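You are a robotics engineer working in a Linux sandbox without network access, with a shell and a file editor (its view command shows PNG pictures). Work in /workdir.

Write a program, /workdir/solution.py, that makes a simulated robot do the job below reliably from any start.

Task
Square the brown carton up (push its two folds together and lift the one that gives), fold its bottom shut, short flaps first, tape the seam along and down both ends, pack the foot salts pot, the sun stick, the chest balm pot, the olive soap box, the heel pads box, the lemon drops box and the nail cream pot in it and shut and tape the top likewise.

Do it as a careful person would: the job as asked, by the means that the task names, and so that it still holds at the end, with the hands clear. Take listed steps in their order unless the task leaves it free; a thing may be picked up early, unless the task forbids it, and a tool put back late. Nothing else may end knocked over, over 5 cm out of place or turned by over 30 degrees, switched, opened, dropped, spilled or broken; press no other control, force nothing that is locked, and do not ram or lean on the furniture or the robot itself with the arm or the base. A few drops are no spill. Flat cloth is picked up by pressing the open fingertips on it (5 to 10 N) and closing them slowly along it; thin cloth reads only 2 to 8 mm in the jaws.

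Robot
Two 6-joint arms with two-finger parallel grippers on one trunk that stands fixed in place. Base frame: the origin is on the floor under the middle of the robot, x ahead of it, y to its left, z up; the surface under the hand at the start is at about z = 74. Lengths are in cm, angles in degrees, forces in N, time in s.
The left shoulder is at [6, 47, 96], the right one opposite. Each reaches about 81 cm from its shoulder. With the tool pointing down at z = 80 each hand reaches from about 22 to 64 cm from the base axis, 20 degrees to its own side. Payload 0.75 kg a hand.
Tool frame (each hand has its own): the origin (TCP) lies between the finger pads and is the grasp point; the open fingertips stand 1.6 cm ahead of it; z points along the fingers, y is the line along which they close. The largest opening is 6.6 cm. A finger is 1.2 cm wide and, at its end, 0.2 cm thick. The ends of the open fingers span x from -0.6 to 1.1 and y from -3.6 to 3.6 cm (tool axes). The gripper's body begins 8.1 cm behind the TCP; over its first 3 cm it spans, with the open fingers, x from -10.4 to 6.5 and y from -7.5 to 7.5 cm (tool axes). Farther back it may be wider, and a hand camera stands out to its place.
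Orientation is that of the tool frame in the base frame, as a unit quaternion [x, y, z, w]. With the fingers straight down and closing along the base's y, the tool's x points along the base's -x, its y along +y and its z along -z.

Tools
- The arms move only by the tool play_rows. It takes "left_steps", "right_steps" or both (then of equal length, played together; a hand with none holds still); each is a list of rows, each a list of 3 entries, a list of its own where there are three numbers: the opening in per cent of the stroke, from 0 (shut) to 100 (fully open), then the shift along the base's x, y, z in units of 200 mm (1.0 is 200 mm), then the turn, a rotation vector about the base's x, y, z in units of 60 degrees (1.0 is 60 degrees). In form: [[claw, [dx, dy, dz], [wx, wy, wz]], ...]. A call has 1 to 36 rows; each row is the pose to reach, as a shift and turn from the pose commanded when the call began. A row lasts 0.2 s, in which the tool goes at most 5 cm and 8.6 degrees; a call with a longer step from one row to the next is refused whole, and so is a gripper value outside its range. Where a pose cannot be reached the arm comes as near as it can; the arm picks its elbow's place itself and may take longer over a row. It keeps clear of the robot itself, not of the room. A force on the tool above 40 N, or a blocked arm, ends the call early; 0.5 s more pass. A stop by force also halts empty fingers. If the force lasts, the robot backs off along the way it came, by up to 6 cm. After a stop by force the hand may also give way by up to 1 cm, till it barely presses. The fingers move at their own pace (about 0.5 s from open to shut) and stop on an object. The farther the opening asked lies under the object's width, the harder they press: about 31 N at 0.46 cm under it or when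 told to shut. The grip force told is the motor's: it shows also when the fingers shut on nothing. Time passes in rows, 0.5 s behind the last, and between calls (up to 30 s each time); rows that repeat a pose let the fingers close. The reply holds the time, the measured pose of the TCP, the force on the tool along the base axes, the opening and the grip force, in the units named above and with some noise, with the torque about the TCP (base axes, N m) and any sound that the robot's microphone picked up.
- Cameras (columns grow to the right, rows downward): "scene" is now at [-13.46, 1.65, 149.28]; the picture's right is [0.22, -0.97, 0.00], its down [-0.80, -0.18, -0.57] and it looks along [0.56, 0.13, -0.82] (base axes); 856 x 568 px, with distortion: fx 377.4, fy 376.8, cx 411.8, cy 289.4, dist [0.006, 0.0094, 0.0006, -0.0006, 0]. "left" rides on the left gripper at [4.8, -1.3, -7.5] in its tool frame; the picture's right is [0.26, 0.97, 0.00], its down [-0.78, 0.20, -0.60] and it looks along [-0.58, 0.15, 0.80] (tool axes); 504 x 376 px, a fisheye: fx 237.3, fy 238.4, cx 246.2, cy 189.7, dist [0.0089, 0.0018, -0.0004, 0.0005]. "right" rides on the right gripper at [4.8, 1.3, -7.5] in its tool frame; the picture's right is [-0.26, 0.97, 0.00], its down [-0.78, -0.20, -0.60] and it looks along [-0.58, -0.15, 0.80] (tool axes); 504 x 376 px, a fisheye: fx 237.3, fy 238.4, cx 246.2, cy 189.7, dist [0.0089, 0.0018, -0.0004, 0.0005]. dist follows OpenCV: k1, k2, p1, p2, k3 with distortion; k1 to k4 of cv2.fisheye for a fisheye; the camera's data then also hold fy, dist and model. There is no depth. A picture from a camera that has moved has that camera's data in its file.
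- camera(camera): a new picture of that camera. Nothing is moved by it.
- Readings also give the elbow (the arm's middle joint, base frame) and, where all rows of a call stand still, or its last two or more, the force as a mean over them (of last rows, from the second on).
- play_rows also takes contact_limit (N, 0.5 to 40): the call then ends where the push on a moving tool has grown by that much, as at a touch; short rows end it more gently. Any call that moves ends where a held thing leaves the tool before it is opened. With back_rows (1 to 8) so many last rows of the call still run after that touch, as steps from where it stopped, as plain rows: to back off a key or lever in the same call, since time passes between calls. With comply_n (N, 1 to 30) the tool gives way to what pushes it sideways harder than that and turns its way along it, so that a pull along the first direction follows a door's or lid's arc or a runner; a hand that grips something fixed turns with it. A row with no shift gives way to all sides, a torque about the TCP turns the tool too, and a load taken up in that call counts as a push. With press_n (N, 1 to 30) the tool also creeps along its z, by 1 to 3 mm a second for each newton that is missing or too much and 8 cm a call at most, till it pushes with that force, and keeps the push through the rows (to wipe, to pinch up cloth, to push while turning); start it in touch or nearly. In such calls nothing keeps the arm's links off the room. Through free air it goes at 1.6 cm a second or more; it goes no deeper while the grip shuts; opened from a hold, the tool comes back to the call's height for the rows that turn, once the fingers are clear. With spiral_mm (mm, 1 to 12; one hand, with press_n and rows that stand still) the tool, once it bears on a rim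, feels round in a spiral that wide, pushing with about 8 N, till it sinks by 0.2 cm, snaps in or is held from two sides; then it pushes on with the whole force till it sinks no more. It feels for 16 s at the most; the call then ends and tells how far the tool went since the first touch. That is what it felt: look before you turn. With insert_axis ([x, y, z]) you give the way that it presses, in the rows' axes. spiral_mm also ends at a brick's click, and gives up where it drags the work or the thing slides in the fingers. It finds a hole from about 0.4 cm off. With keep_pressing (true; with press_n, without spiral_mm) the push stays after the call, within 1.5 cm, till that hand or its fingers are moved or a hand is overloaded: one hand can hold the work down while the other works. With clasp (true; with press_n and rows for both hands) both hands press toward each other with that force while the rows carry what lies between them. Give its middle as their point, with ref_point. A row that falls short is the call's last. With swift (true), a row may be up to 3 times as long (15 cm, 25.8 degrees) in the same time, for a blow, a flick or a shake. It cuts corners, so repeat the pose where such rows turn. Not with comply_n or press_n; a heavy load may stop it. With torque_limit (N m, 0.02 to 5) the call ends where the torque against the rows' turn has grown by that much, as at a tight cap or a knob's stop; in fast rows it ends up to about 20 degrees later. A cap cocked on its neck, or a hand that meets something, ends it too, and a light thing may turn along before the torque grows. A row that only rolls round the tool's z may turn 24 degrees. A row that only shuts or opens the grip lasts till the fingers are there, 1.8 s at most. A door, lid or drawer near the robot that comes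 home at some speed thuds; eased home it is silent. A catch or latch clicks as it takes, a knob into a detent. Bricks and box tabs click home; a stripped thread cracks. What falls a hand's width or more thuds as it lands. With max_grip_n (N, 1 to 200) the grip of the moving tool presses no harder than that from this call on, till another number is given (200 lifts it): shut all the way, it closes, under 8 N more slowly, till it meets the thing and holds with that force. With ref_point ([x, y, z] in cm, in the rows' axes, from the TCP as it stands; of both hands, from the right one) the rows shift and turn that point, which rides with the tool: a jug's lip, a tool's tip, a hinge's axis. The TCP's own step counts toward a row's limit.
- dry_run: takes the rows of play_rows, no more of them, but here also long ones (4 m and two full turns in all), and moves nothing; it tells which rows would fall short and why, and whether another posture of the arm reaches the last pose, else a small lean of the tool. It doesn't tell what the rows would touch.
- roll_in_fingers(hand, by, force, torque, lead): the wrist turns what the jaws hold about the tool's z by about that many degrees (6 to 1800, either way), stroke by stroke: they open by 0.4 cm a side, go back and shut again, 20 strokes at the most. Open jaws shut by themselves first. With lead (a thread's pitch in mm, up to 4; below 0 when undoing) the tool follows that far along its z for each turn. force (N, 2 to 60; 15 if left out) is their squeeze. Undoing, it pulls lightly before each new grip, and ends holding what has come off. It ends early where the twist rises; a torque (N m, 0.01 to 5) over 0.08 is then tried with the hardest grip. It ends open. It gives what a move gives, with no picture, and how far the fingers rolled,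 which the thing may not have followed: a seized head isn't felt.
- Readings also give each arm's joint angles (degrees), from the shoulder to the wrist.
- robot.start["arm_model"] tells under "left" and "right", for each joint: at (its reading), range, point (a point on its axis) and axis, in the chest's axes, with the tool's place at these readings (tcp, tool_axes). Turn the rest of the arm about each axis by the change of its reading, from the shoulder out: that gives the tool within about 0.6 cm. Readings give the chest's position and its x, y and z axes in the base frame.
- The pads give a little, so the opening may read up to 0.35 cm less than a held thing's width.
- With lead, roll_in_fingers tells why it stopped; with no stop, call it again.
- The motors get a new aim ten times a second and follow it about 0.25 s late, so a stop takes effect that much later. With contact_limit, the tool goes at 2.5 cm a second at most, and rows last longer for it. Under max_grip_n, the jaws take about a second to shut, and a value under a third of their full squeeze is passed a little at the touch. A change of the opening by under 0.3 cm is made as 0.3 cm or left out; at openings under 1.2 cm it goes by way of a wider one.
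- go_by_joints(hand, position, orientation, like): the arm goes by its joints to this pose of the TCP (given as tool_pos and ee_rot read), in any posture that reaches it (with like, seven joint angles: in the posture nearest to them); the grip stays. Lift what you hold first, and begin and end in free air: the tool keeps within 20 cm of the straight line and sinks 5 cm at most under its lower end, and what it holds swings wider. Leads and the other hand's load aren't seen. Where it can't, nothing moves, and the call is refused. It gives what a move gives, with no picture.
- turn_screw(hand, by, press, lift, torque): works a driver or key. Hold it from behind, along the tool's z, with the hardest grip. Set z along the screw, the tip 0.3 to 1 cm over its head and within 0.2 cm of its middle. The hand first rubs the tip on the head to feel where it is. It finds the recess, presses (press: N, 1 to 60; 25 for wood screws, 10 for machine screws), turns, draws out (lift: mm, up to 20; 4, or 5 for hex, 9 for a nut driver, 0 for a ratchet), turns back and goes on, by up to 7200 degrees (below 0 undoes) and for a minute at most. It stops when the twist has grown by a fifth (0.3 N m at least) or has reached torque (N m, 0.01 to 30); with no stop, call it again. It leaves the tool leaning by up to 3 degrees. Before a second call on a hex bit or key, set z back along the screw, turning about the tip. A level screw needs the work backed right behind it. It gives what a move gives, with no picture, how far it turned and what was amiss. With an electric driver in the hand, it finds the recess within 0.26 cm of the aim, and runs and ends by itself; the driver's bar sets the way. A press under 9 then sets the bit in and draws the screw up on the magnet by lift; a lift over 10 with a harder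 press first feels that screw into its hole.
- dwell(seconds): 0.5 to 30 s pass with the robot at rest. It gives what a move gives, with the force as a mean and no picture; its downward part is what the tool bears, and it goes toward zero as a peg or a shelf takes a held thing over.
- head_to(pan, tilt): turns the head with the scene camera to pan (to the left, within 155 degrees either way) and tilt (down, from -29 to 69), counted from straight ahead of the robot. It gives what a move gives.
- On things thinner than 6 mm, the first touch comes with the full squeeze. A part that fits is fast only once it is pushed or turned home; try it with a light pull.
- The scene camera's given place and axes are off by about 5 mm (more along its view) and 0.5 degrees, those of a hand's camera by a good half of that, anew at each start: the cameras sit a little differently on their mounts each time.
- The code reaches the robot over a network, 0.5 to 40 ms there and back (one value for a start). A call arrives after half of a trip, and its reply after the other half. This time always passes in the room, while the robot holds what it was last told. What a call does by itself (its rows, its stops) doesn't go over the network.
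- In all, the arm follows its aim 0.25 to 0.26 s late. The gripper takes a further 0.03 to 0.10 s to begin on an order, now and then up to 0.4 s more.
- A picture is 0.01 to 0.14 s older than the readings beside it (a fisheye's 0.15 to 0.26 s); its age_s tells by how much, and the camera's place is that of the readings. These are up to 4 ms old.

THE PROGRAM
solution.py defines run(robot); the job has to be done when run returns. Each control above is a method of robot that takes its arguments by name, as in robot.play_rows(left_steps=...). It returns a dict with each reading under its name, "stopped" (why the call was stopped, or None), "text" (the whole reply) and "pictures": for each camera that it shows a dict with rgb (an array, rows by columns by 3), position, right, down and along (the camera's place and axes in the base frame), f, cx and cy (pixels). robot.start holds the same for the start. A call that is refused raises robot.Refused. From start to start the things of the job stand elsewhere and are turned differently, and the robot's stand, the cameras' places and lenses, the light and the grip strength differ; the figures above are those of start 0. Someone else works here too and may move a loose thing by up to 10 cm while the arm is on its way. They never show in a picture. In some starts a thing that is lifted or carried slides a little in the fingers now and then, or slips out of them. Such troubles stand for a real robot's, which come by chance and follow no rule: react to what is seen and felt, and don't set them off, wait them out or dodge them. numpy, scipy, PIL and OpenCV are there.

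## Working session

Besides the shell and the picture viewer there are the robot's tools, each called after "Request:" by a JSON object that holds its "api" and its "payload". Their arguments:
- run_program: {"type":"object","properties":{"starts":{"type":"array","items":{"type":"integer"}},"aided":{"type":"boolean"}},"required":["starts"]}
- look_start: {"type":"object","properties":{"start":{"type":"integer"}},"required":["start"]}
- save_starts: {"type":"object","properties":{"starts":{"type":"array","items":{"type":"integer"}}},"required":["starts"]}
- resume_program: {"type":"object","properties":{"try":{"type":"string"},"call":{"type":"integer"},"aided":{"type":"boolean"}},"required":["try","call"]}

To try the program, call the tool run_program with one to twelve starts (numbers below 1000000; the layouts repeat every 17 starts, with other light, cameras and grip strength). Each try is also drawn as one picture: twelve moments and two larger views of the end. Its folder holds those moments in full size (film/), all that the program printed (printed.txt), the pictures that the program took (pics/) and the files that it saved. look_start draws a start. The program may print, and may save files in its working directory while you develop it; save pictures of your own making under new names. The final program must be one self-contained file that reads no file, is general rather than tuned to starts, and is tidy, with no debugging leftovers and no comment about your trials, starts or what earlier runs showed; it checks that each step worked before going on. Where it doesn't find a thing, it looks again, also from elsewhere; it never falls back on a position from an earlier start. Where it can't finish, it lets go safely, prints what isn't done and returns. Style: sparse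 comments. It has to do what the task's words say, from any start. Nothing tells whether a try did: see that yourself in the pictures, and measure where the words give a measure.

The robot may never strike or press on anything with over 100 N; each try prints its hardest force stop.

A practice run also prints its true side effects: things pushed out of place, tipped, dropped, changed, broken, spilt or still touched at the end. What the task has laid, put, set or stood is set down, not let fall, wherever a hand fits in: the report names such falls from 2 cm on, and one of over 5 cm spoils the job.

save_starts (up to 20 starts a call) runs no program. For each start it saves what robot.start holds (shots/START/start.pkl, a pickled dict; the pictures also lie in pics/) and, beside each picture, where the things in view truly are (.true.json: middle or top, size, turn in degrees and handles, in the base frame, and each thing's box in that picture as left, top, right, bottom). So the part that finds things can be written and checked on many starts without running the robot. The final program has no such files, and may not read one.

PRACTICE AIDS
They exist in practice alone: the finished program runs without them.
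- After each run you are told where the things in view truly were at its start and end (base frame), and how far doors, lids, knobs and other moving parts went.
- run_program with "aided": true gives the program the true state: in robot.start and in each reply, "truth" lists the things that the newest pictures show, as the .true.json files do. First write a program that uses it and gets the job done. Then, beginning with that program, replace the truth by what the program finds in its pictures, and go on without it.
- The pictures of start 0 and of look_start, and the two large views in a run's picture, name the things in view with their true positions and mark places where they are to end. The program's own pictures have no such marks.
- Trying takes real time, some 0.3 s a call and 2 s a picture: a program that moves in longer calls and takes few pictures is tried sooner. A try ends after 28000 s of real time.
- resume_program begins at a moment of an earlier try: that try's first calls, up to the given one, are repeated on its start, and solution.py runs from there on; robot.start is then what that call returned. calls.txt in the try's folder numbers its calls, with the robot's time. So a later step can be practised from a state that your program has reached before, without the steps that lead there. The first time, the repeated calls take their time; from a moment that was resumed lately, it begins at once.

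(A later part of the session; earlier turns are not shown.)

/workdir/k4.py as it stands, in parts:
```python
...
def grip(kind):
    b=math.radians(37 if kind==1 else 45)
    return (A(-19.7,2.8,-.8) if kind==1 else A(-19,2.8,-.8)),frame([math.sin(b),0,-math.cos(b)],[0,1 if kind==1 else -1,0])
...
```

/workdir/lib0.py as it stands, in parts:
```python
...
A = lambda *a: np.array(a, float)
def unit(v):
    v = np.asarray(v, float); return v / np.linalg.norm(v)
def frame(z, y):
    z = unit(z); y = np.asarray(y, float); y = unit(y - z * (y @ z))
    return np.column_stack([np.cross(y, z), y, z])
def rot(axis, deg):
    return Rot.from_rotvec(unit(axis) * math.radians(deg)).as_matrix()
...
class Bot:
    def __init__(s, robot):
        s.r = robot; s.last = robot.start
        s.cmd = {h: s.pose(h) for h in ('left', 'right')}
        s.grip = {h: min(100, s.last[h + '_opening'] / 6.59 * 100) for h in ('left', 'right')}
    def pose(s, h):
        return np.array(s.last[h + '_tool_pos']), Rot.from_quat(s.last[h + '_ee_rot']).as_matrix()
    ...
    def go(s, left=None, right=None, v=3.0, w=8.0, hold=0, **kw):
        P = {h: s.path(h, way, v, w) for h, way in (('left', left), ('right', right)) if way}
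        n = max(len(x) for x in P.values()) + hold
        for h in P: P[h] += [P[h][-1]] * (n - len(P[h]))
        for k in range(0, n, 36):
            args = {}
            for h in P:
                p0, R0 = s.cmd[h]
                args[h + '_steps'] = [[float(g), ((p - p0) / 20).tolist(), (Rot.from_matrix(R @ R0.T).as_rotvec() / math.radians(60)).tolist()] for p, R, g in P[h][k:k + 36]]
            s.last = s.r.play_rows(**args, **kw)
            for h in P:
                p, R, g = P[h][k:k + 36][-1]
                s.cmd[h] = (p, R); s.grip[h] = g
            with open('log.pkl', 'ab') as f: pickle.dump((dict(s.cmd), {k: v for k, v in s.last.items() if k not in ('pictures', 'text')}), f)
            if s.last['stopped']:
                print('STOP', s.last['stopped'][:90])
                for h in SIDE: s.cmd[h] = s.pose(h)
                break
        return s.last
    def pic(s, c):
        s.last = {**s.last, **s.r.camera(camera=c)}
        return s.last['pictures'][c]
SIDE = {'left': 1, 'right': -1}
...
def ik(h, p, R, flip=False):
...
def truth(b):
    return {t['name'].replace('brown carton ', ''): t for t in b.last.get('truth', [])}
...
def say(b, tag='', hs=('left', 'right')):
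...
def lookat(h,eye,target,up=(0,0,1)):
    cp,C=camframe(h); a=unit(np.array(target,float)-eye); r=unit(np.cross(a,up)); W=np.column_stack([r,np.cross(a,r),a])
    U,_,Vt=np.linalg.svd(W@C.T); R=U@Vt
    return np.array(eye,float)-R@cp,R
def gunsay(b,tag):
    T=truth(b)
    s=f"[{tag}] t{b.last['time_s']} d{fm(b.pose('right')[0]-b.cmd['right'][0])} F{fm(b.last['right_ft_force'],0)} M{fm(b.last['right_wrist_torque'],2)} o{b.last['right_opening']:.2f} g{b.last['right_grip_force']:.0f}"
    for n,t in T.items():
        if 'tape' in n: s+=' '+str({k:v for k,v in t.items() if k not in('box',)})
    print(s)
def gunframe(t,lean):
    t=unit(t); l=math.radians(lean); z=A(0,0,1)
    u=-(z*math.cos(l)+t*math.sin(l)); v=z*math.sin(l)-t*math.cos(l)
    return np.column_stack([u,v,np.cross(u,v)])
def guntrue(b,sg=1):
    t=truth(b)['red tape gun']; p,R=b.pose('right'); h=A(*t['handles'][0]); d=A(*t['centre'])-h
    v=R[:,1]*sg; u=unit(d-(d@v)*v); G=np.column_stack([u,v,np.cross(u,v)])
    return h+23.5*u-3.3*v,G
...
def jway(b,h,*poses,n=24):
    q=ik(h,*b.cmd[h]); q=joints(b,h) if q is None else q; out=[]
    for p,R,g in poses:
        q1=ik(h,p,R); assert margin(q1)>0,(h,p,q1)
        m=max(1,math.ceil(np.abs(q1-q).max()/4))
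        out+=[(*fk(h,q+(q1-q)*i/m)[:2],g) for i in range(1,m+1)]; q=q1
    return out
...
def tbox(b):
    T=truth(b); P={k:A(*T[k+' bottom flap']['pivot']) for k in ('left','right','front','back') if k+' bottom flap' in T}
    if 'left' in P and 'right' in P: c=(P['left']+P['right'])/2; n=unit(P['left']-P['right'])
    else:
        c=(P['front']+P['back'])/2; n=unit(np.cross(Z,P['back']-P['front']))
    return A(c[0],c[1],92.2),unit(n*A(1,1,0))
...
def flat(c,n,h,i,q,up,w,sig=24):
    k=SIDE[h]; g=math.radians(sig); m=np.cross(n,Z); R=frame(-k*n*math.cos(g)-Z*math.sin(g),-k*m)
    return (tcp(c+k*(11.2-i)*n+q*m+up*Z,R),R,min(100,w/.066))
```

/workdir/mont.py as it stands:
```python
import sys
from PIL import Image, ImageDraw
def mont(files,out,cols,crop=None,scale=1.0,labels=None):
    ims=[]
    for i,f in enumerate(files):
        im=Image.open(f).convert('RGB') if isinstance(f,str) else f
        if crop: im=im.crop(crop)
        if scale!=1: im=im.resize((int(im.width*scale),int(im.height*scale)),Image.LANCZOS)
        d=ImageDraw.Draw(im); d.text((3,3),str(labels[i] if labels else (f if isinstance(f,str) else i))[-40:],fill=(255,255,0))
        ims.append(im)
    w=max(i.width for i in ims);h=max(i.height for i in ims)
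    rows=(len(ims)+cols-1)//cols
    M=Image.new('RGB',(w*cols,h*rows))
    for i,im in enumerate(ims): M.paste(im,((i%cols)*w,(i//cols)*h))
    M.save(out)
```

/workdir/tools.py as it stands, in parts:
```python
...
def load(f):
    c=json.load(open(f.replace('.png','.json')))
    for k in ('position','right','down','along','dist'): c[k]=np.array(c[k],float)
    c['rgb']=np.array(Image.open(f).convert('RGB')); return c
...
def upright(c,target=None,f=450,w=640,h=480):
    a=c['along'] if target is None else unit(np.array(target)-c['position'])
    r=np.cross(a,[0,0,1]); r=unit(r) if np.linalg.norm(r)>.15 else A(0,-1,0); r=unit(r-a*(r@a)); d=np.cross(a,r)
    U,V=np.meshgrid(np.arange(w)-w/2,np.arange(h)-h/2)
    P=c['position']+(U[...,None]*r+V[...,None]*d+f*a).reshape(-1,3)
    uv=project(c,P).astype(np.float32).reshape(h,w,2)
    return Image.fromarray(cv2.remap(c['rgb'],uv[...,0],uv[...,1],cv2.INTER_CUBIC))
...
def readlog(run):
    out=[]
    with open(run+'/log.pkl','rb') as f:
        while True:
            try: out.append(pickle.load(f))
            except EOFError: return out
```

Request:
{"api": "resume_program", "payload": {"try": "037_start3", "call": 169, "aided": true}}

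```text
start 3: the program ran to its end; ended at 346 s after 18 calls; force stops 0; side effects: pk carton front bottom is still touched; pk gun is still touched; pk carton back bottom is still touched; picture: runs/038_start3/film.png
truly, at the start (base frame, cm): foot salts pot middle [63.8, 16.5, 77.7], turned -75.0 degrees; brown carton inside top [36.1, 1.3, 82.7], turned -88.0 degrees; sun stick middle [45.9, -31.3, 78.8], turned -70.0 degrees; chest balm pot middle [45.6, 22.1, 77.0], turned -33.0 degrees; olive soap box middle [37.2, 29.0, 78.6], turned -160.0 degrees; heel pads box middle [58.2, -21.8, 78.4], turned 118.0 degrees; lemon drops box middle [31.8, -27.7, 77.9], turned 34.0 degrees; nail cream pot middle [31.4, 22.3, 77.4], turned 12.0 degrees; brown carton back bottom flap middle [32.2, -13.8, 76.0], turned to 0.0 degrees (shut 90.0, open 0.0); brown carton back wall middle [41.1, -13.5, 76.0], turned to 178.0 degrees (shut 90.0, open 0.0); packing board middle [40.8, -6.1, 74.4], turned -88.0 degrees; brown carton front bottom flap middle [31.7, 1.2, 75.1], turned to 0.0 degrees (shut 90.0, open 0.0); brown carton back top flap middle [50.0, -13.3, 76.0], turned to 0.0 degrees (shut 90.0, open 0.0); brown carton left bottom flap middle [32.0, 4.7, 75.7], turned to 0.0 degrees (shut 90.0, open 0.0); brown carton left wall middle [40.5, 4.9, 75.7], turned to 2.0 degrees (shut 90.0, open 0.0); brown carton front top flap middle [49.5, 1.7, 75.1], turned to 0.0 degrees (shut 90.0, open 0.0)
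truly, at the end (base frame, cm): brown carton middle [34.0, -14.8, 87.5], turned -32.0 degrees; foot salts pot middle [63.8, 16.5, 77.7], turned -75.0 degrees; brown carton inside top [38.2, -8.2, 91.9], turned -32.0 degrees; sun stick middle [46.0, -32.1, 78.8], turned -70.0 degrees; chest balm pot middle [46.4, 21.0, 77.0], turned -30.0 degrees; olive soap box middle [37.5, 28.2, 78.6], turned -160.0 degrees; lemon drops box middle [32.0, -28.7, 77.9], turned 32.0 degrees; nail cream pot middle [31.7, 21.5, 77.4], turned 11.0 degrees; brown carton left bottom flap middle [32.2, -4.5, 92.1], turned to 90.0 degrees (shut 90.0, open 0.0); brown carton front bottom flap middle [36.1, -11.6, 93.6], turned to 74.0 degrees (shut 90.0, open 0.0); red tape gun middle [38.4, -11.5, 108.3], turned -88.0 degrees; brown carton left wall middle [29.0, -2.4, 87.4], turned to 87.6 degrees (shut 90.0, open 0.0); brown carton back bottom flap middle [40.8, -5.3, 92.4], turned to 90.3 degrees (shut 90.0, open 0.0); brown carton back wall middle [42.8, -2.1, 87.3], turned to 92.4 degrees (shut 90.0, open 0.0); brown carton right bottom flap middle [44.7, -12.2, 92.1], turned to 90.0 degrees (shut 90.0, open 0.0); brown carton left top flap middle [28.9, -2.5, 78.9], turned to 0.2 degrees (shut 90.0, open 0.0)
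truly, parts that move: brown carton back bottom flap turns from 90 (shut) to 0 (open) degrees: 0 at the start, 0 to 90.3 on the way, 90.3 at the end; brown carton back wall turns from 90 (shut) to 0 (open) degrees: 178 at the start, 92.4 to 178 on the way, 92.4 at the end; brown carton front bottom flap turns from 90 (shut) to 0 (open) degrees: 0 at the start, 0 to 74.1 on the way, 74 at the end; brown carton back top flap turns from 90 (shut) to 0 (open) degrees: 0 at the start, 0 to 0 on the way, 0 at the end; brown carton left bottom flap turns from 90 (shut) to 0 (open) degrees: 0 at the start, 0 to 90 on the way, 90 at the end; brown carton left wall turns from 90 (shut) to 0 (open) degrees: 2 at the start, 2 to 87.6 on the way, 87.6 at the end; brown carton front top flap turns from 90 (shut) to 0 (open) degrees: 0 at the start, -1.1 to 1.3 on the way, -1.1 at the end; brown carton right bottom flap turns from 90 (shut) to 0 (open) degrees: 88.3 at the start, 87.9 to 90 on the way, 90 at the end
[-19.05   3.35  -1.21] [[ 0.82  0.    0.57]
 [-0.   -1.   -0.  ]
 [ 0.57  0.   -0.82]]
[hold] t323.9 l:d(-1.3,-1.4,3.5) F(-8,7,31) o3.4 r:d(0.0,0.0,0.1) F(2,-1,-8) o2.2 | a=88 bb=90 fb=74 lb=90 rb=90 C[33.8, -14.8, 87.5] y-32.0 t91
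 right min (20,-5,83,-11,29,-64) max (54,13,100,48,47,-5)
[near] t331.2 l:d(-1.2,-1.4,3.5) F(-7,6,32) o3.4 r:d(0.8,0.0,-1.4) F(15,5,-2) o2.2 | a=88 bb=90 fb=74 lb=90 rb=90 C[33.9, -14.8, 87.5] y-33.0 t91
    roller [-15.72  -1.31  -5.18] u [ 0.03 -0.09 -1.  ]  ['red tape gun']
[touch] t334.2 l:d(-1.1,-1.4,3.5) F(-6,5,31) o3.4 r:d(1.1,-0.3,-1.0) F(14,4,-4) o2.2 | a=88 bb=90 fb=74 lb=90 rb=90 C[33.9, -14.8, 87.5] y-33.0 t91
    roller [-12.13  -1.25  -4.89] u [ 0.01 -0.08 -1.  ]  ['red tape gun']
taken
[up] t337.0 l:d(-1.1,-1.4,3.5) F(-6,5,32) o3.4 r:d(1.1,-0.3,-1.6) F(2,0,-10) o2.2 | a=88 bb=90 fb=74 lb=90 rb=90 C[34.0, -14.8, 87.5] y-32.0 t91
    roller [-12.19  -1.4   -0.47] u [ 0.01 -0.09 -1.  ]  ['red tape gun']
[top] t342.0 l:d(-1.1,-1.4,3.5) F(-7,6,31) o3.4 r:d(1.8,-1.0,0.1) F(12,4,2) o2.3 | a=88 bb=90 fb=74 lb=90 rb=90 C[34.0, -14.8, 87.5] y-32.0 t91
    roller [-8.41 -1.98  0.62] u [-0.27 -0.11 -0.96]  ['red tape gun']
taken
[mid] t345.8 l:d(-1.0,-1.4,3.5) F(-6,5,31) o3.4 r:d(0.9,0.1,-0.0) F(6,7,0) o2.1 | a=88 bb=90 fb=74 lb=90 rb=90 C[34.0, -14.8, 87.5] y-32.0 t91
    roller [ 0.01 -6.62  2.04] u [-0.24 -0.39 -0.89]  ['red tape gun']
```

```bash
cd /workdir && ls runs/038_start3/pics | grep png | tr '\n' ' '; python3 - <<'EOF'
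from tools import *
fs=sorted(glob.glob('runs/038_start3/pics/*.png'),key=lambda s:int(s.split('/')[-1].split('_')[0]))
fs=[fs[i] for i in (-8,-4,-2,-7,-3,-1)]
mont([upright(load(x),[40,-11,96],f=700,w=480,h=350) if 'scene' in x else Image.open(x).resize((469,350)) for x in fs],'v/a.png',3)
EOF
```

```text
220_right.png 221_scene.png 223_scene.png 225_scene.png 226_left.png 228_scene.png 229_left.png 231_scene.png 232_left.png 234_scene.png 235_left.png 237_scene.png 238_left.png 
```

View /workdir/v/a.png

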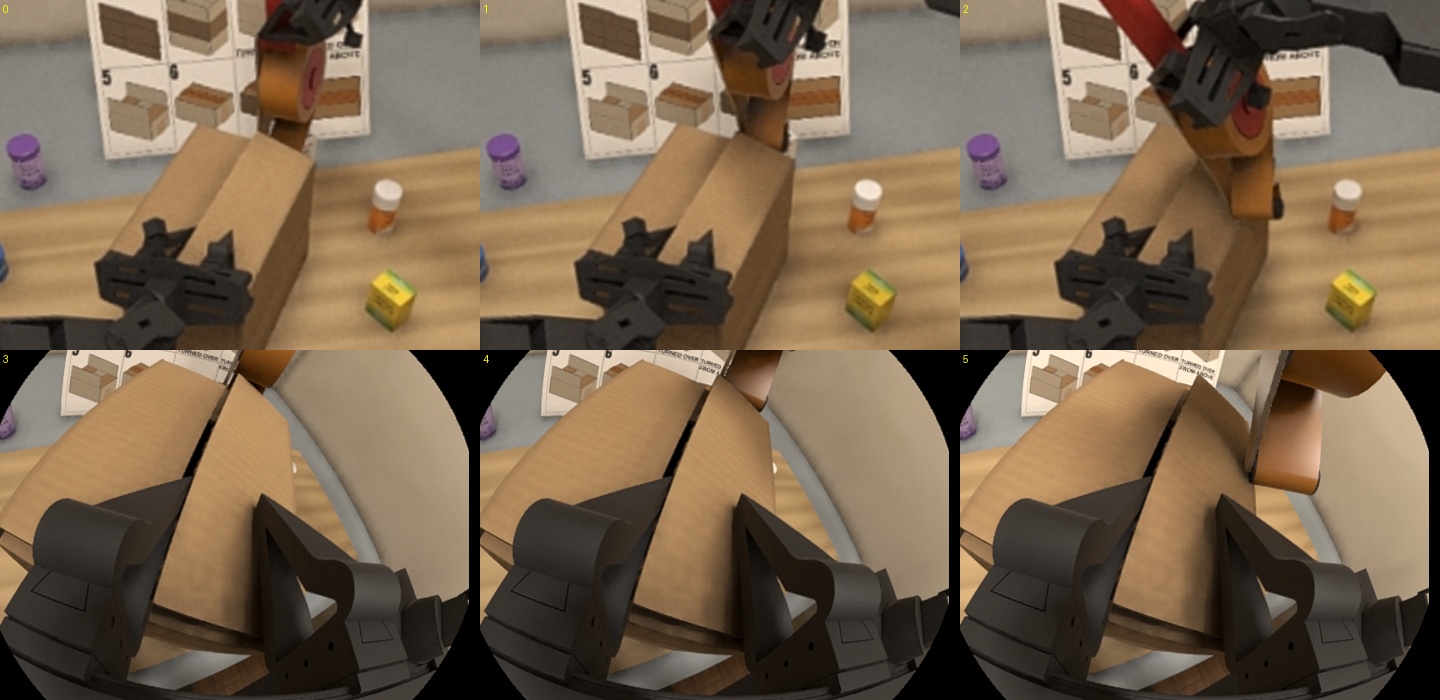

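```bash
cd /workdir && cat > e1.py <<'EOF'
def run(robot):
    b=Bot(robot); b.grip={'left':68,'right':0}; b.pic('scene')
    o,G=guntrue(b,-1); p,R=b.pose('right'); po,Ro=G.T@(p-o),G.T@R
    b.go(left=[(b.cmd['left'][0]+7*Z,None,70)],v=1); b.last={**b.last,**robot.head_to(pan=-8,tilt=48)}; b.pic('scene'); say(b,'lifted')
    c,n=tbox(b); m=np.cross(n,Z); print(c,n)
    F=lambda h,*a: flat(c,n,h,*a)
    b.go(left=[F('left',6,0,7,4.5)],hold=2); b.pic('left'); say(b,'over')
    b.go(left=[F('left',6,0,-2,4.5)],v=.7,hold=3); b.pic('scene'); b.pic('left'); say(b,'hold')
    c,n=tbox(b); m=np.cross(n,Z); print(c,n)
    def T(s,dz,l,q=0): G=gunframe(n,l); return (c+s*n+q*m+dz*Z+G@po,G@Ro,0)
    def rep(tag):
        b.pic('scene'); b.pic('left'); s=''
        if 'red tape gun' in truth(b):
            o,G=guntrue(b,-1); B=np.column_stack([n,m,Z]); s=f'roller {(o-c)@B} u {G[:,0]@B}'
        say(b,tag); print('   ',s,b.last['text'][:60],[k for k in truth(b) if 'tape' in k])
    q=1.2
    b.go(right=jway(b,'right',T(-19,4,0,q))+[T(-16,-3,0,q)],v=3)
    b.go(right=[T(-10.5,-3,0,q)],v=.5,hold=3); rep('touch')
    b.go(right=[T(-10.5,2,0,q)],v=.5,hold=1); rep('up')
    b.go(right=[T(-10,3,3,q),T(-8,1.5,8,q),T(-6,1,12,q)],v=.5,hold=1); rep('top')
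    b.go(right=[T(0,1,15,q)],v=.5,hold=1); rep('mid')
EOF
cat lib0.py e1.py > solution.py
```

```text
(no output)
```

Request:
{"api": "resume_program", "payload": {"try": "037_start3", "call": 169, "aided": true}}

```text
start 3: the program ran to its end; ended at 351 s after 22 calls; force stops 0; side effects: pk carton front bottom is still touched; pk gun is still touched; pk carton back bottom is still touched; picture: runs/039_start3/film.png
truly, at the start (base frame, cm): foot salts pot middle [63.8, 16.5, 77.7], turned -75.0 degrees; brown carton inside top [36.1, 1.3, 82.7], turned -88.0 degrees; sun stick middle [45.9, -31.3, 78.8], turned -70.0 degrees; chest balm pot middle [45.6, 22.1, 77.0], turned -33.0 degrees; olive soap box middle [37.2, 29.0, 78.6], turned -160.0 degrees; heel pads box middle [58.2, -21.8, 78.4], turned 118.0 degrees; lemon drops box middle [31.8, -27.7, 77.9], turned 34.0 degrees; nail cream pot middle [31.4, 22.3, 77.4], turned 12.0 degrees; brown carton back bottom flap middle [32.2, -13.8, 76.0], turned to 0.0 degrees (shut 90.0, open 0.0); brown carton back wall middle [41.1, -13.5, 76.0], turned to 178.0 degrees (shut 90.0, open 0.0); packing board middle [40.8, -6.1, 74.4], turned -88.0 degrees; brown carton front bottom flap middle [31.7, 1.2, 75.1], turned to 0.0 degrees (shut 90.0, open 0.0); brown carton back top flap middle [50.0, -13.3, 76.0], turned to 0.0 degrees (shut 90.0, open 0.0); brown carton left bottom flap middle [32.0, 4.7, 75.7], turned to 0.0 degrees (shut 90.0, open 0.0); brown carton left wall middle [40.5, 4.9, 75.7], turned to 2.0 degrees (shut 90.0, open 0.0); brown carton front top flap middle [49.5, 1.7, 75.1], turned to 0.0 degrees (shut 90.0, open 0.0)
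truly, at the end (base frame, cm): brown carton middle [34.5, -13.4, 87.5], turned -35.0 degrees; foot salts pot middle [63.8, 16.5, 77.7], turned -75.0 degrees; brown carton inside top [38.9, -7.1, 91.9], turned -35.0 degrees; sun stick middle [46.0, -32.1, 78.8], turned -70.0 degrees; chest balm pot middle [46.4, 21.0, 77.0], turned -30.0 degrees; olive soap box middle [37.5, 28.2, 78.6], turned -160.0 degrees; heel pads box middle [58.4, -22.7, 78.4], turned 118.0 degrees; lemon drops box middle [32.0, -28.7, 77.9], turned 32.0 degrees; nail cream pot middle [31.7, 21.5, 77.4], turned 11.0 degrees; brown carton left bottom flap middle [33.0, -3.2, 92.1], turned to 90.2 degrees (shut 90.0, open 0.0); brown carton front bottom flap middle [36.7, -10.3, 93.3], turned to 79.7 degrees (shut 90.0, open 0.0); red tape gun middle [41.6, -6.9, 109.8], turned -46.0 degrees; brown carton left wall middle [30.0, -0.9, 87.5], turned to 87.4 degrees (shut 90.0, open 0.0); brown carton back bottom flap middle [41.6, -4.2, 92.5], turned to 90.3 degrees (shut 90.0, open 0.0); brown carton back wall middle [43.8, -1.1, 87.4], turned to 92.6 degrees (shut 90.0, open 0.0); brown carton left top flap middle [29.9, -0.9, 79.0], turned to -0.0 degrees (shut 90.0, open 0.0)
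truly, parts that move: brown carton back bottom flap turns from 90 (shut) to 0 (open) degrees: 0 at the start, 0 to 90.3 on the way, 90.3 at the end; brown carton back wall turns from 90 (shut) to 0 (open) degrees: 178 at the start, 92.5 to 178 on the way, 92.6 at the end; brown carton front bottom flap turns from 90 (shut) to 0 (open) degrees: 0 at the start, 0 to 79.7 on the way, 79.7 at the end; brown carton back top flap turns from 90 (shut) to 0 (open) degrees: 0 at the start, 0 to 0 on the way, 0 at the end; brown carton left bottom flap turns from 90 (shut) to 0 (open) degrees: 0 at the start, 0 to 90.2 on the way, 90.2 at the end; brown carton left wall turns from 90 (shut) to 0 (open) degrees: 2 at the start, 2 to 87.5 on the way, 87.4 at the end; brown carton front top flap turns from 90 (shut) to 0 (open) degrees: 0 at the start, 0 to 0 on the way, 0 at the end; brown carton right bottom flap turns from 90 (shut) to 0 (open) degrees: 90 at the start, 89 to 90.1 on the way, 90.1 at the end
[lifted] t323.4 l:d(0.5,0.8,-3.9) F(0,-2,-4) o4.5 r:d(0.1,0.0,0.1) F(2,-0,-8) o2.2 | a=87 bb=66 fb=53 lb=89 rb=89 C[33.2, -15.5, 87.5] y-32.0 t90
[37.5 -9.2 92.2] [-0.85  0.53  0.  ]
[over] t324.8 l:d(0.1,0.3,-2.7) F(1,-10,-1) o4.5 r:d(0.0,0.0,0.2) F(3,-1,-9) o2.2 | a=87 bb=67 fb=53 lb=89 rb=89 C[34.3, -13.5, 89.4] y-32.0 t98
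[hold] t328.5 l:d(-0.1,-0.6,2.8) F(-8,9,31) o4.5 r:d(0.1,0.0,0.3) F(1,0,-8) o2.2 | a=87 bb=90 fb=79 lb=90 rb=90 C[34.5, -13.3, 87.5] y-34.0 t90
[39.05 -7.1  92.2 ] [-0.83  0.56  0.  ]
[touch] t339.6 l:d(-0.1,-0.6,2.8) F(-7,7,32) o4.5 r:d(1.6,-0.9,-1.3) F(16,4,-2) o2.2 | a=87 bb=90 fb=79 lb=90 rb=90 C[34.6, -13.4, 87.5] y-34.0 t90
    roller [-12.33  -0.38  -4.24] u [-0.01 -0.09 -1.  ] taken ['red tape gun']
[up] t342.4 l:d(-0.0,-0.7,2.8) F(-6,7,31) o4.5 r:d(1.5,-0.9,-1.9) F(3,-1,-10) o2.2 | a=87 bb=90 fb=79 lb=90 rb=90 C[34.6, -13.4, 87.5] y-34.0 t90
    roller [-12.13  -0.56   0.28] u [-0.01 -0.1  -0.99] taken ['red tape gun']
[top] t347.0 l:d(-0.0,-0.7,2.8) F(-6,6,30) o4.5 r:d(2.1,-1.1,0.1) F(13,5,4) o2.3 | a=87 bb=90 fb=79 lb=90 rb=90 C[34.6, -13.4, 87.5] y-34.0 t90
    roller [-8.82  0.22  1.05] u [-0.27 -0.07 -0.96] taken ['red tape gun']
[mid] t350.8 l:d(-0.0,-0.7,2.7) F(-6,6,31) o4.5 r:d(0.4,0.4,0.8) F(3,5,4) o2.4 | a=87 bb=90 fb=80 lb=90 rb=90 C[34.5, -13.4, 87.5] y-35.0 t90
    roller [-0.33  0.28  1.73] u [-0.32 -0.07 -0.95] taken ['red tape gun']
```

```bash
cd /workdir; ls runs/039_start3/pics | grep png | tr '\n' ' '; tail -23 runs/039_start3/calls.txt | tr '\n' ';'; python3 - <<'EOF'
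from tools import *
fs=sorted(glob.glob('runs/039_start3/pics/*.png'),key=lambda s:int(s.split('/')[-1].split('_')[0]))
fs=[fs[i] for i in (-12,-10,-2,-11,-9,-1)]
mont([upright(load(x),[38,-8,94],f=700,w=480,h=350) if 'scene' in x else Image.open(x).resize((469,350)) for x in fs],'v/a.png',3)
EOF
```

```text
221_right.png 222_scene.png 225_scene.png 227_left.png 229_scene.png 230_left.png 233_scene.png 234_left.png 236_scene.png 237_left.png 239_scene.png 240_left.png 242_scene.png 243_left.png 169 320.3 s camera;170 320.3 s camera;171 322.3 s play_rows;172 323.4 s head_to;173 323.4 s camera;174 324.8 s play_rows;175 324.8 s camera;176 328.5 s play_rows;177 328.5 s camera;178 328.6 s camera;179 336.3 s play_rows;180 339.6 s play_rows;181 339.6 s camera;182 339.7 s camera;183 342.4 s play_rows;184 342.4 s camera;185 342.4 s camera;186 347.0 s play_rows;187 347.0 s camera;188 347.0 s camera;189 350.8 s play_rows;190 350.8 s camera;191 350.8 s camera;
```

View /workdir/v/a.png

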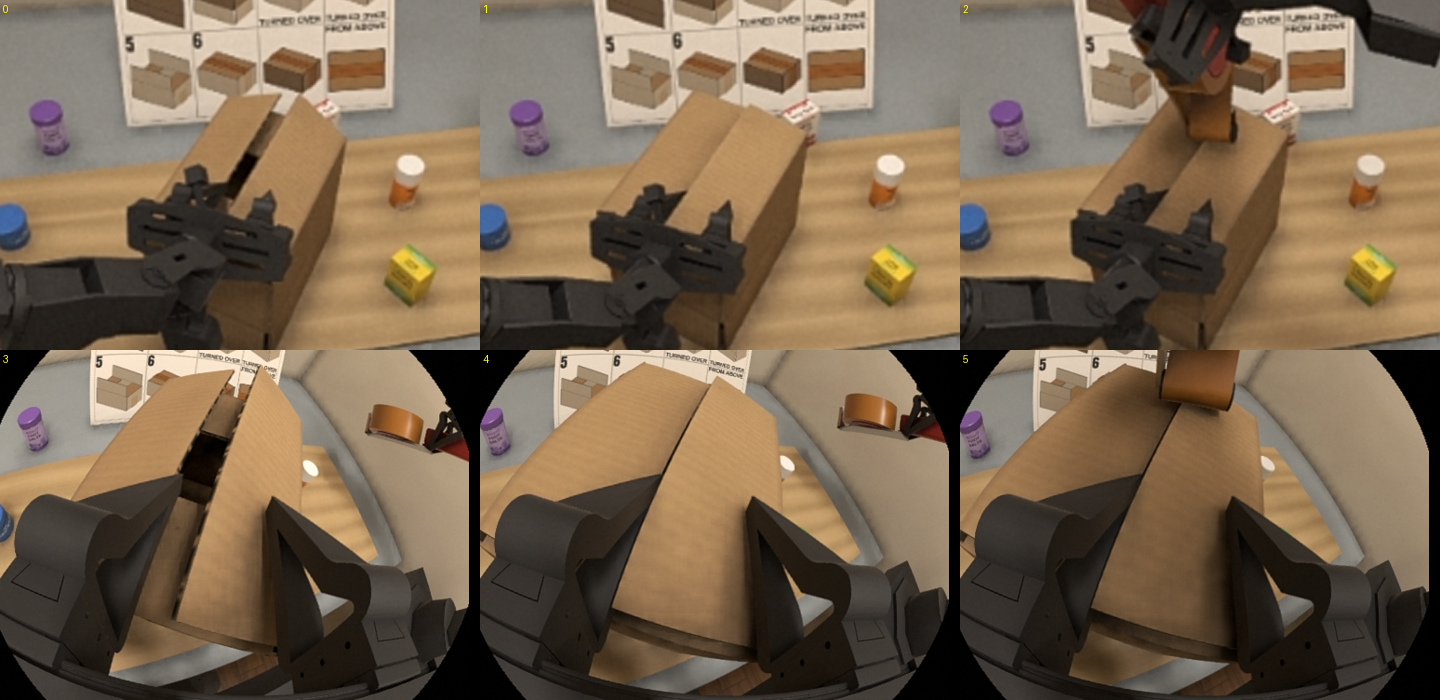

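```bash
cd /workdir && cat > mk.py <<'EOF'
import sys,glob,pickle,re
from tools import readlog
import numpy as np
# mk.py [run call]: build solution.py from lib0.py + e1.py with the command state at that call
src=open('lib0.py').read()+'\n'
st='RESUME=None\n'
if len(sys.argv)>2:
    run=glob.glob(f'runs/{int(sys.argv[1]):03d}_*')[0]; call=int(sys.argv[2])
    t=float([l.split()[1] for l in open(run+'/calls.txt') if l.split()[0]==str(call)][0])
    L=[e for e in readlog(run) if e[1]['time_s']<=t+.05]
    cmd,last=L[-1][:2]; grip=L[-1][2] if len(L[-1])>2 else {h:0 if last[h+'_grip_force']>20 else last[h+'_opening']/.066 for h in cmd}
    st='RESUME='+repr(({h:(p.tolist(),R.tolist()) for h,(p,R) in cmd.items()},{h:min(100,g) for h,g in grip.items()}))+'\n'
open('solution.py','w').write(src+st+open('e1.py').read())
EOF
python3 - <<'EOF'
s=open('/workdir/lib0.py').read()
s=s.replace("""for h in ('left', 'right')}
    def pose""","""for h in ('left', 'right')}
        if RESUME: s.cmd = {h: (np.array(p), np.array(R)) for h, (p, R) in RESUME[0].items()}; s.grip = RESUME[1]
    def pose""")
s=s.replace("""            with open('log.pkl', 'ab') as f: pickle.dump((dict(s.cmd), {k: v for k, v in s.last.items() if k not in ('pictures', 'text')}), f)
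            if s.last['stopped']:
                print('STOP', s.last['stopped'][:90])
                for h in SIDE: s.cmd[h] = s.pose(h)
                break
""","""            if s.last['stopped']:
                print('STOP', s.last['stopped'][:90])
                for h in SIDE: s.cmd[h] = s.pose(h)
            with open('log.pkl', 'ab') as f: pickle.dump((dict(s.cmd), {k: v for k, v in s.last.items() if k not in ('pictures', 'text')}, dict(s.grip)), f)
            if s.last['stopped']: break
""")
open('/workdir/lib0.py','w').write(s)
EOF
cat > e1.py <<'EOF'
def run(robot):
    b=Bot(robot); b.pic('scene')
    o,G=guntrue(b,-1); p,R=b.pose('right'); po,Ro=G.T@(p-o),G.T@R
    b.go(left=[(b.cmd['left'][0]+11*Z,None,None)],v=1); b.last={**b.last,**robot.head_to(pan=-8,tilt=48)}; b.pic('scene'); say(b,'lifted')
    c,n=tbox(b); m=np.cross(n,Z); print(c,n)
    F=lambda h,*a: flat(c,n,h,*a,sig=17)
    b.go(left=[F('left',7,0,8.5,0)],hold=4); b.pic('left'); say(b,'over')
    b.go(left=[F('left',7,0,-1.5,0)],v=.7,hold=3); b.pic('scene'); b.pic('left'); say(b,'hold')
    c,n=tbox(b); m=np.cross(n,Z); print(c,n)
    def T(s,dz,l,q=0): G=gunframe(n,l); return (c+s*n+q*m+dz*Z+G@po,G@Ro,0)
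    def rep(tag):
        b.pic('scene'); b.pic('left'); s=''
        if 'red tape gun' in truth(b):
            o,G=guntrue(b,-1); B=np.column_stack([n,m,Z]); s=f'roller {(o-c)@B} u {G[:,0]@B}'
        say(b,tag); print('   ',s,b.last['text'][:60],[k for k in truth(b) if 'tape' in k])
    q=1.2
    b.go(right=jway(b,'right',T(-19,4,0,q))+[T(-16,-3,0,q)],v=3)
    b.go(right=[T(-10,-3,0,q)],v=.5,hold=3); print(b.last['text']); rep('touch')
    b.go(right=[T(-10,2.5,0,q)],v=.5,hold=1); rep('up')
    b.go(right=[T(-10,4,3,q),T(-8,1.5,8,q),T(-6,.5,12,q)],v=.5,hold=1); rep('top')
    b.go(right=[T(0,.5,15,q)],v=.5,hold=1); print(b.last['text']); rep('mid')
EOF
python3 mk.py 37 169
```

```text
(no output)
```

Request:
{"api": "resume_program", "payload": {"try": "037_start3", "call": 169, "aided": true}}

```text
start 3: the program ran to its end; ended at 353 s after 22 calls; force stops 0; side effects: pk gun is still touched; pk carton back bottom is still touched; picture: runs/040_start3/film.png
truly, at the start (base frame, cm): foot salts pot middle [63.8, 16.5, 77.7], turned -75.0 degrees; brown carton inside top [36.1, 1.3, 82.7], turned -88.0 degrees; sun stick middle [45.9, -31.3, 78.8], turned -70.0 degrees; chest balm pot middle [45.6, 22.1, 77.0], turned -33.0 degrees; olive soap box middle [37.2, 29.0, 78.6], turned -160.0 degrees; heel pads box middle [58.2, -21.8, 78.4], turned 118.0 degrees; lemon drops box middle [31.8, -27.7, 77.9], turned 34.0 degrees; nail cream pot middle [31.4, 22.3, 77.4], turned 12.0 degrees; brown carton back bottom flap middle [32.2, -13.8, 76.0], turned to 0.0 degrees (shut 90.0, open 0.0); brown carton back wall middle [41.1, -13.5, 76.0], turned to 178.0 degrees (shut 90.0, open 0.0); packing board middle [40.8, -6.1, 74.4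], turned -88.0 degrees; brown carton front bottom flap middle [31.7, 1.2, 75.1], turned to 0.0 degrees (shut 90.0, open 0.0); brown carton back top flap middle [50.0, -13.3, 76.0], turned to 0.0 degrees (shut 90.0, open 0.0); brown carton left bottom flap middle [32.0, 4.7, 75.7], turned to 0.0 degrees (shut 90.0, open 0.0); brown carton left wall middle [40.5, 4.9, 75.7], turned to 2.0 degrees (shut 90.0, open 0.0); brown carton front top flap middle [49.5, 1.7, 75.1], turned to 0.0 degrees (shut 90.0, open 0.0)
truly, at the end (base frame, cm): brown carton middle [32.4, -16.4, 87.5], turned -33.0 degrees; foot salts pot middle [63.8, 16.5, 77.7], turned -75.0 degrees; brown carton inside top [36.5, -10.0, 92.0], turned -33.0 degrees; sun stick middle [46.0, -32.1, 78.8], turned -70.0 degrees; chest balm pot middle [46.4, 21.0, 77.0], turned -30.0 degrees; olive soap box middle [37.5, 28.2, 78.6], turned -160.0 degrees; heel pads box middle [58.3, -22.6, 78.4], turned 118.0 degrees; lemon drops box middle [32.0, -28.7, 77.9], turned 32.0 degrees; nail cream pot middle [31.7, 21.5, 77.4], turned 11.0 degrees; brown carton left bottom flap middle [30.5, -6.3, 92.2], turned to 90.0 degrees (shut 90.0, open 0.0); brown carton back bottom flap middle [39.2, -7.1, 92.6], turned to 90.3 degrees (shut 90.0, open 0.0); brown carton front bottom flap middle [34.5, -13.2, 92.6], turned to 90.3 degrees (shut 90.0, open 0.0); red tape gun middle [39.7, -10.2, 108.5], turned -49.0 degrees; brown carton left wall middle [27.4, -4.1, 87.5], turned to 87.4 degrees (shut 90.0, open 0.0); brown carton back wall middle [41.3, -3.9, 87.5], turned to 92.6 degrees (shut 90.0, open 0.0); brown carton left top flap middle [27.4, -4.1, 79.0], turned to 0.0 degrees (shut 90.0, open 0.0)
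truly, parts that move: brown carton back bottom flap turns from 90 (shut) to 0 (open) degrees: 0 at the start, 0 to 90.3 on the way, 90.3 at the end; brown carton back wall turns from 90 (shut) to 0 (open) degrees: 178 at the start, 92.5 to 178 on the way, 92.6 at the end; brown carton front bottom flap turns from 90 (shut) to 0 (open) degrees: 0 at the start, 0 to 90.3 on the way, 90.3 at the end; brown carton back top flap turns from 90 (shut) to 0 (open) degrees: 0 at the start, 0 to 0 on the way, 0 at the end; brown carton left bottom flap turns from 90 (shut) to 0 (open) degrees: 0 at the start, 0 to 90 on the way, 90 at the end; brown carton left wall turns from 90 (shut) to 0 (open) degrees: 2 at the start, 2 to 87.5 on the way, 87.4 at the end; brown carton front top flap turns from 90 (shut) to 0 (open) degrees: 0 at the start, 0 to 0 on the way, 0 at the end; brown carton right bottom flap turns from 90 (shut) to 0 (open) degrees: 90 at the start, 88.8 to 90 on the way, 90 at the end
 0.84, -0.01]
left_opening: 0.0
left_grip_force: 24.6
left_joint angles: [76.6, 32.7, 0.0, 96.8, -110.8, 46.0, -47.4]
left_elbow: [10.89, 26.4, 118.01]
right_tool_pos: [51.01, -16.05, 106.06]
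right_ee_rot: [-0.442, 0.777, 0.208, 0.397]
right_ft_force: [15.7, 2.4, -4.1]
right_mean force: [15.52, 2.8, -3.27]
right_wrist_torque: [-0.2, -0.33, 0.18]
right_opening: 2.18
right_grip_force: 32.4
right_joint angles: [25.7, 9.9, 0.0, 92.6, 43.8, 37.3, -59.6]
right_elbow: [15.9, -42.21, 124.5]
right joints allow a turn about the tool's z of: [230.0, -110.0]
chest position: [-0.02, -0.02, 96.01]
chest axes: [[1.0, 0.0, 0.0001], [0.0, 1.0, 0.0], [-0.0001, 0.0, 1.0]]
head pan, tilt: [-8.1, 47.9]
stops so far: 1, the hardest at 40 N
[touch] t341.0 l:d(-0.1,-0.5,2.9) F(-2,5,20) o0.0 r:d(1.3,-1.2,-2.2) F(16,2,-4) o2.2 | a=87 bb=90 fb=86 lb=90 rb=90 C[32.8, -16.3, 87.5] y-32.0 t90
    roller [-11.93   0.29  -5.37] u [-0.03 -0.03 -1.  ] taken ['red tape gun']
[up] t344.0 l:d(-0.1,-0.5,2.9) F(-3,4,19) o0.0 r:d(1.3,-1.1,-3.1) F(5,-1,-10) o2.2 | a=87 bb=90 fb=86 lb=90 rb=90 C[32.8, -16.3, 87.5] y-32.0 t90
    roller [-11.76   0.22  -0.76] u [-0.03 -0.04 -1.  ] taken ['red tape gun']
[top] t348.8 l:d(-0.1,-0.5,2.9) F(-3,4,19) o0.0 r:d(2.2,-1.5,-2.0) F(16,3,-3) o2.3 | a=87 bb=90 fb=86 lb=90 rb=90 C[32.8, -16.4, 87.5] y-32.0 t90 heard:rip, rip
    roller [-9.34  0.3  -1.64] u [-0.29 -0.04 -0.96] taken ['red tape gun']
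time_s: 352.6
left_tool_pos: [32.41, -6.72, 94.12]
left_ee_rot: [0.757, -0.219, 0.589, 0.177]
left_ft_force: [-2.2, 3.5, 18.6]
left_wrist_torque: [0.88, 0.72, 0.05]
left_opening: 0.0
left_grip_force: 25.0
left_joint angles: [76.8, 32.7, 0.0, 96.8, -110.9, 46.1, -47.5]
left_elbow: [10.79, 26.3, 117.99]
right_tool_pos: [37.29, -6.95, 111.64]
right_ee_rot: [-0.5, 0.724, 0.107, 0.462]
right_ft_force: [5.8, 6.0, 6.7]
right_wrist_torque: [-0.45, -0.13, 0.02]
right_opening: 2.47
right_grip_force: 32.6
right_joint angles: [54.2, -2.9, 0.0, 99.8, -12.0, 27.1, -7.3]
right_elbow: [8.6, -43.4, 126.3]
right joints allow a turn about the tool's z of: [180.0, -170.0]
chest position: [-0.03, -0.01, 96.01]
chest axes: [[1.0, 0.0, 0.0003], [0.0, 1.0, -0.0001], [-0.0003, 0.0001, 1.0]]
head pan, tilt: [-8.1, 47.9]
heard: rip
stops so far: 1, the hardest at 40 N
[mid] t352.6 l:d(-0.2,-0.5,3.0) F(-2,4,19) o0.0 r:d(0.4,0.0,-0.3) F(6,6,7) o2.5 | a=87 bb=90 fb=90 lb=90 rb=90 C[32.4, -16.4, 87.5] y-33.0 t90 heard:rip
    roller [-0.1  -1.15  0.18] u [-0.31 -0.14 -0.94] taken ['red tape gun']
```

```bash
cd /workdir && head -8 runs/040_start3/printed.txt; tail -14 runs/040_start3/calls.txt | tr '\n' ';'; python3 - <<'EOF'
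from tools import *
fs=sorted(glob.glob('runs/040_start3/pics/*.png'),key=lambda s:int(s.split('/')[-1].split('_')[0]))
fs=[fs[i] for i in (-10,-4,-2,-9,-3,-1)]
mont([upright(load(x),[38,-10,94],f=800,w=480,h=350) if 'scene' in x else Image.open(x).resize((469,350)) for x in fs],'v/a.png',3)
EOF
```

```text
[lifted] t324.2 l:d(-0.2,-0.1,-1.7) F(0,-2,-5) o4.5 r:d(-0.3,0.0,-1.2) F(2,-0,-8) o2.2 | a=88 bb=53 fb=53 lb=89 rb=89 C[33.2, -15.5, 87.5] y-32.0 t90
[37.5 -9.2 92.2] [-0.85  0.53  0.  ]
[over] t325.9 l:d(-0.1,-0.3,-1.1) F(2,-11,-3) o0.0 r:d(-0.3,0.0,-1.2) F(2,0,-8) o2.2 | a=88 bb=53 fb=53 lb=89 rb=89 C[33.2, -15.5, 87.5] y-32.0 t90
[hold] t330.1 l:d(-0.1,-0.4,2.9) F(-3,4,18) o0.0 r:d(-0.3,0.0,-1.0) F(2,0,-7) o2.2 | a=87 bb=90 fb=86 lb=90 rb=90 C[32.8, -16.3, 87.5] y-32.0 t90
[37.1  -9.95 92.2 ] [-0.85  0.52  0.  ]
time_s: 341.0
left_tool_pos: [32.56, -6.64, 94.11]
left_ee_rot: [0.758, -0.218, 0.588, 0.177]
178 330.1 s camera;179 337.5 s play_rows;180 341.0 s play_rows;181 341.0 s camera;182 341.1 s camera;183 344.0 s play_rows;184 344.0 s camera;185 344.0 s camera;186 348.8 s play_rows;187 348.8 s camera;188 348.8 s camera;189 352.6 s play_rows;190 352.6 s camera;191 352.6 s camera;
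```

View /workdir/v/a.png

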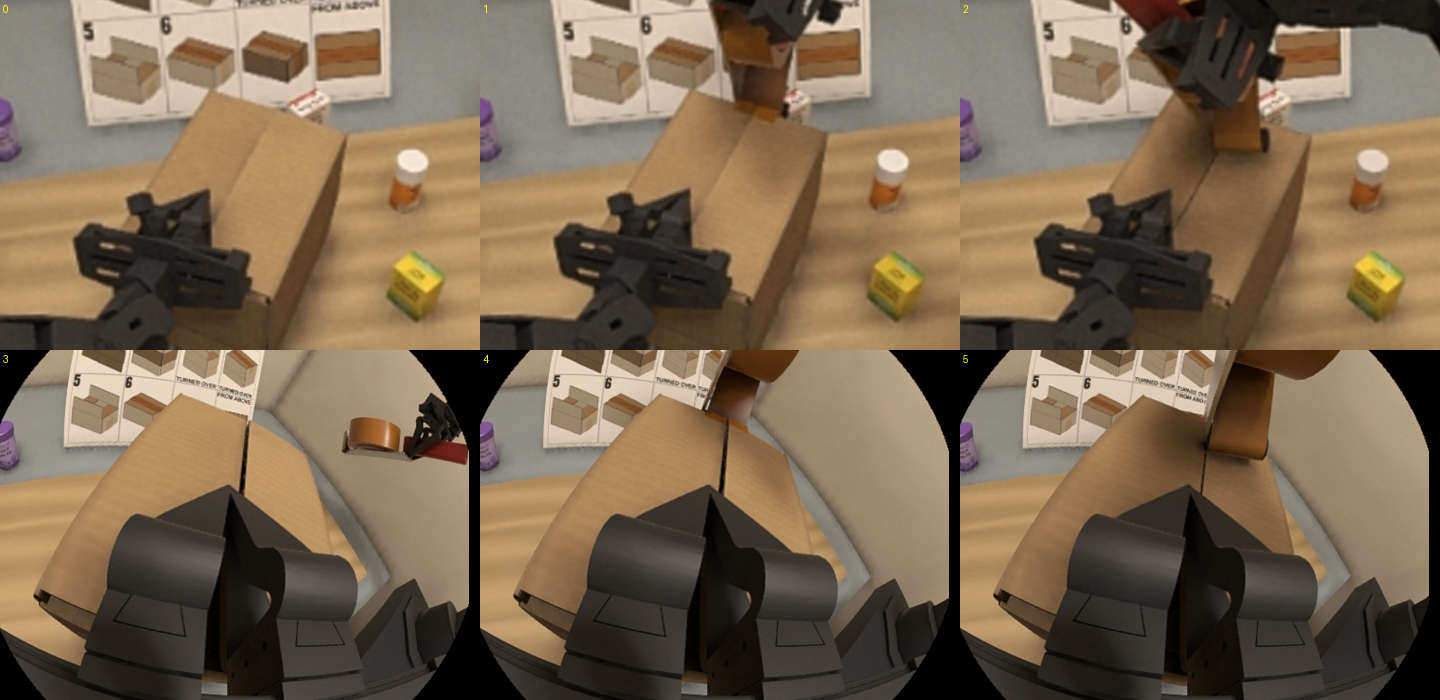

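```bash
cd /workdir && cat >> lib0.py <<'EOF'
def guntrue(b,sg=1):
    t=truth(b)['red tape gun']; p,R=b.pose('right'); h=A(*t['handles'][0]); d=unit(A(*t['centre'])-h)
    w=unit(np.cross(d,R[:,1]*sg)); u=rot(w,-10.2)@d; G=np.column_stack([u,np.cross(w,u),w])
    return h+23.5*u-3.3*G[:,1],G
EOF
cat > e1.py <<'EOF'
def run(robot):
    b=Bot(robot); b.pic('scene')
    c,n=A(37.1,-9.95,92.2),unit(A(-.85,.52,0)); m=np.cross(n,Z)
    po,Ro=A(-19.05,3.35,-1.21),frame([.57,0,-.82],[0,-1,0])
    F=lambda h,*a: flat(c,n,h,*a,sig=17)
    def T(s,dz,l,q=1.8): G=gunframe(n,l); return (c+s*n+q*m+dz*Z+G@po,G@Ro,0)
    def rep(tag,cam=1):
        b.pic('scene'); s=''
        if 'red tape gun' in truth(b):
            o,G=guntrue(b,-1); B=np.column_stack([n,m,Z]); s=f'roller {(o-c)@B} u {G[:,0]@B}'
        say(b,tag); print('   ',s,[k for k in truth(b) if 'tape' in k]); b.last.pop('heard',0)
        if cam: b.pic('left')
    rep('start',0)
    b.go(right=[T(3,1,20)],v=.5,hold=1); rep('3')
    b.go(left=[F('left',7,0,4,0),F('left',-4,3,5,0)],v=1.5); rep('off')
    pl,Rl=lookat('left',c+16*n+16*m+8*Z,c+6*n,up=(0,0,1)); print(ik('left',pl,Rl))
    b.go(left=jway(b,'left',(pl,Rl,100)),v=4); rep('look')
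    b.go(right=[T(13,1,28)],v=.5,hold=1); rep('13')
    b.go(right=[T(15,0,35),T(14.5,-2,40)],v=.5,hold=1); rep('corner')
    b.go(right=[T(13,-5,42)],v=.5,hold=1); rep('down')
    b.go(right=[T(12,-5,25)],v=.5,w=3,hold=1); rep('tilt')
    b.go(right=[T(18,-5,25)],v=.5,w=3,hold=1); rep('away')
EOF
python3 mk.py 40 191
```

```text
(no output)
```

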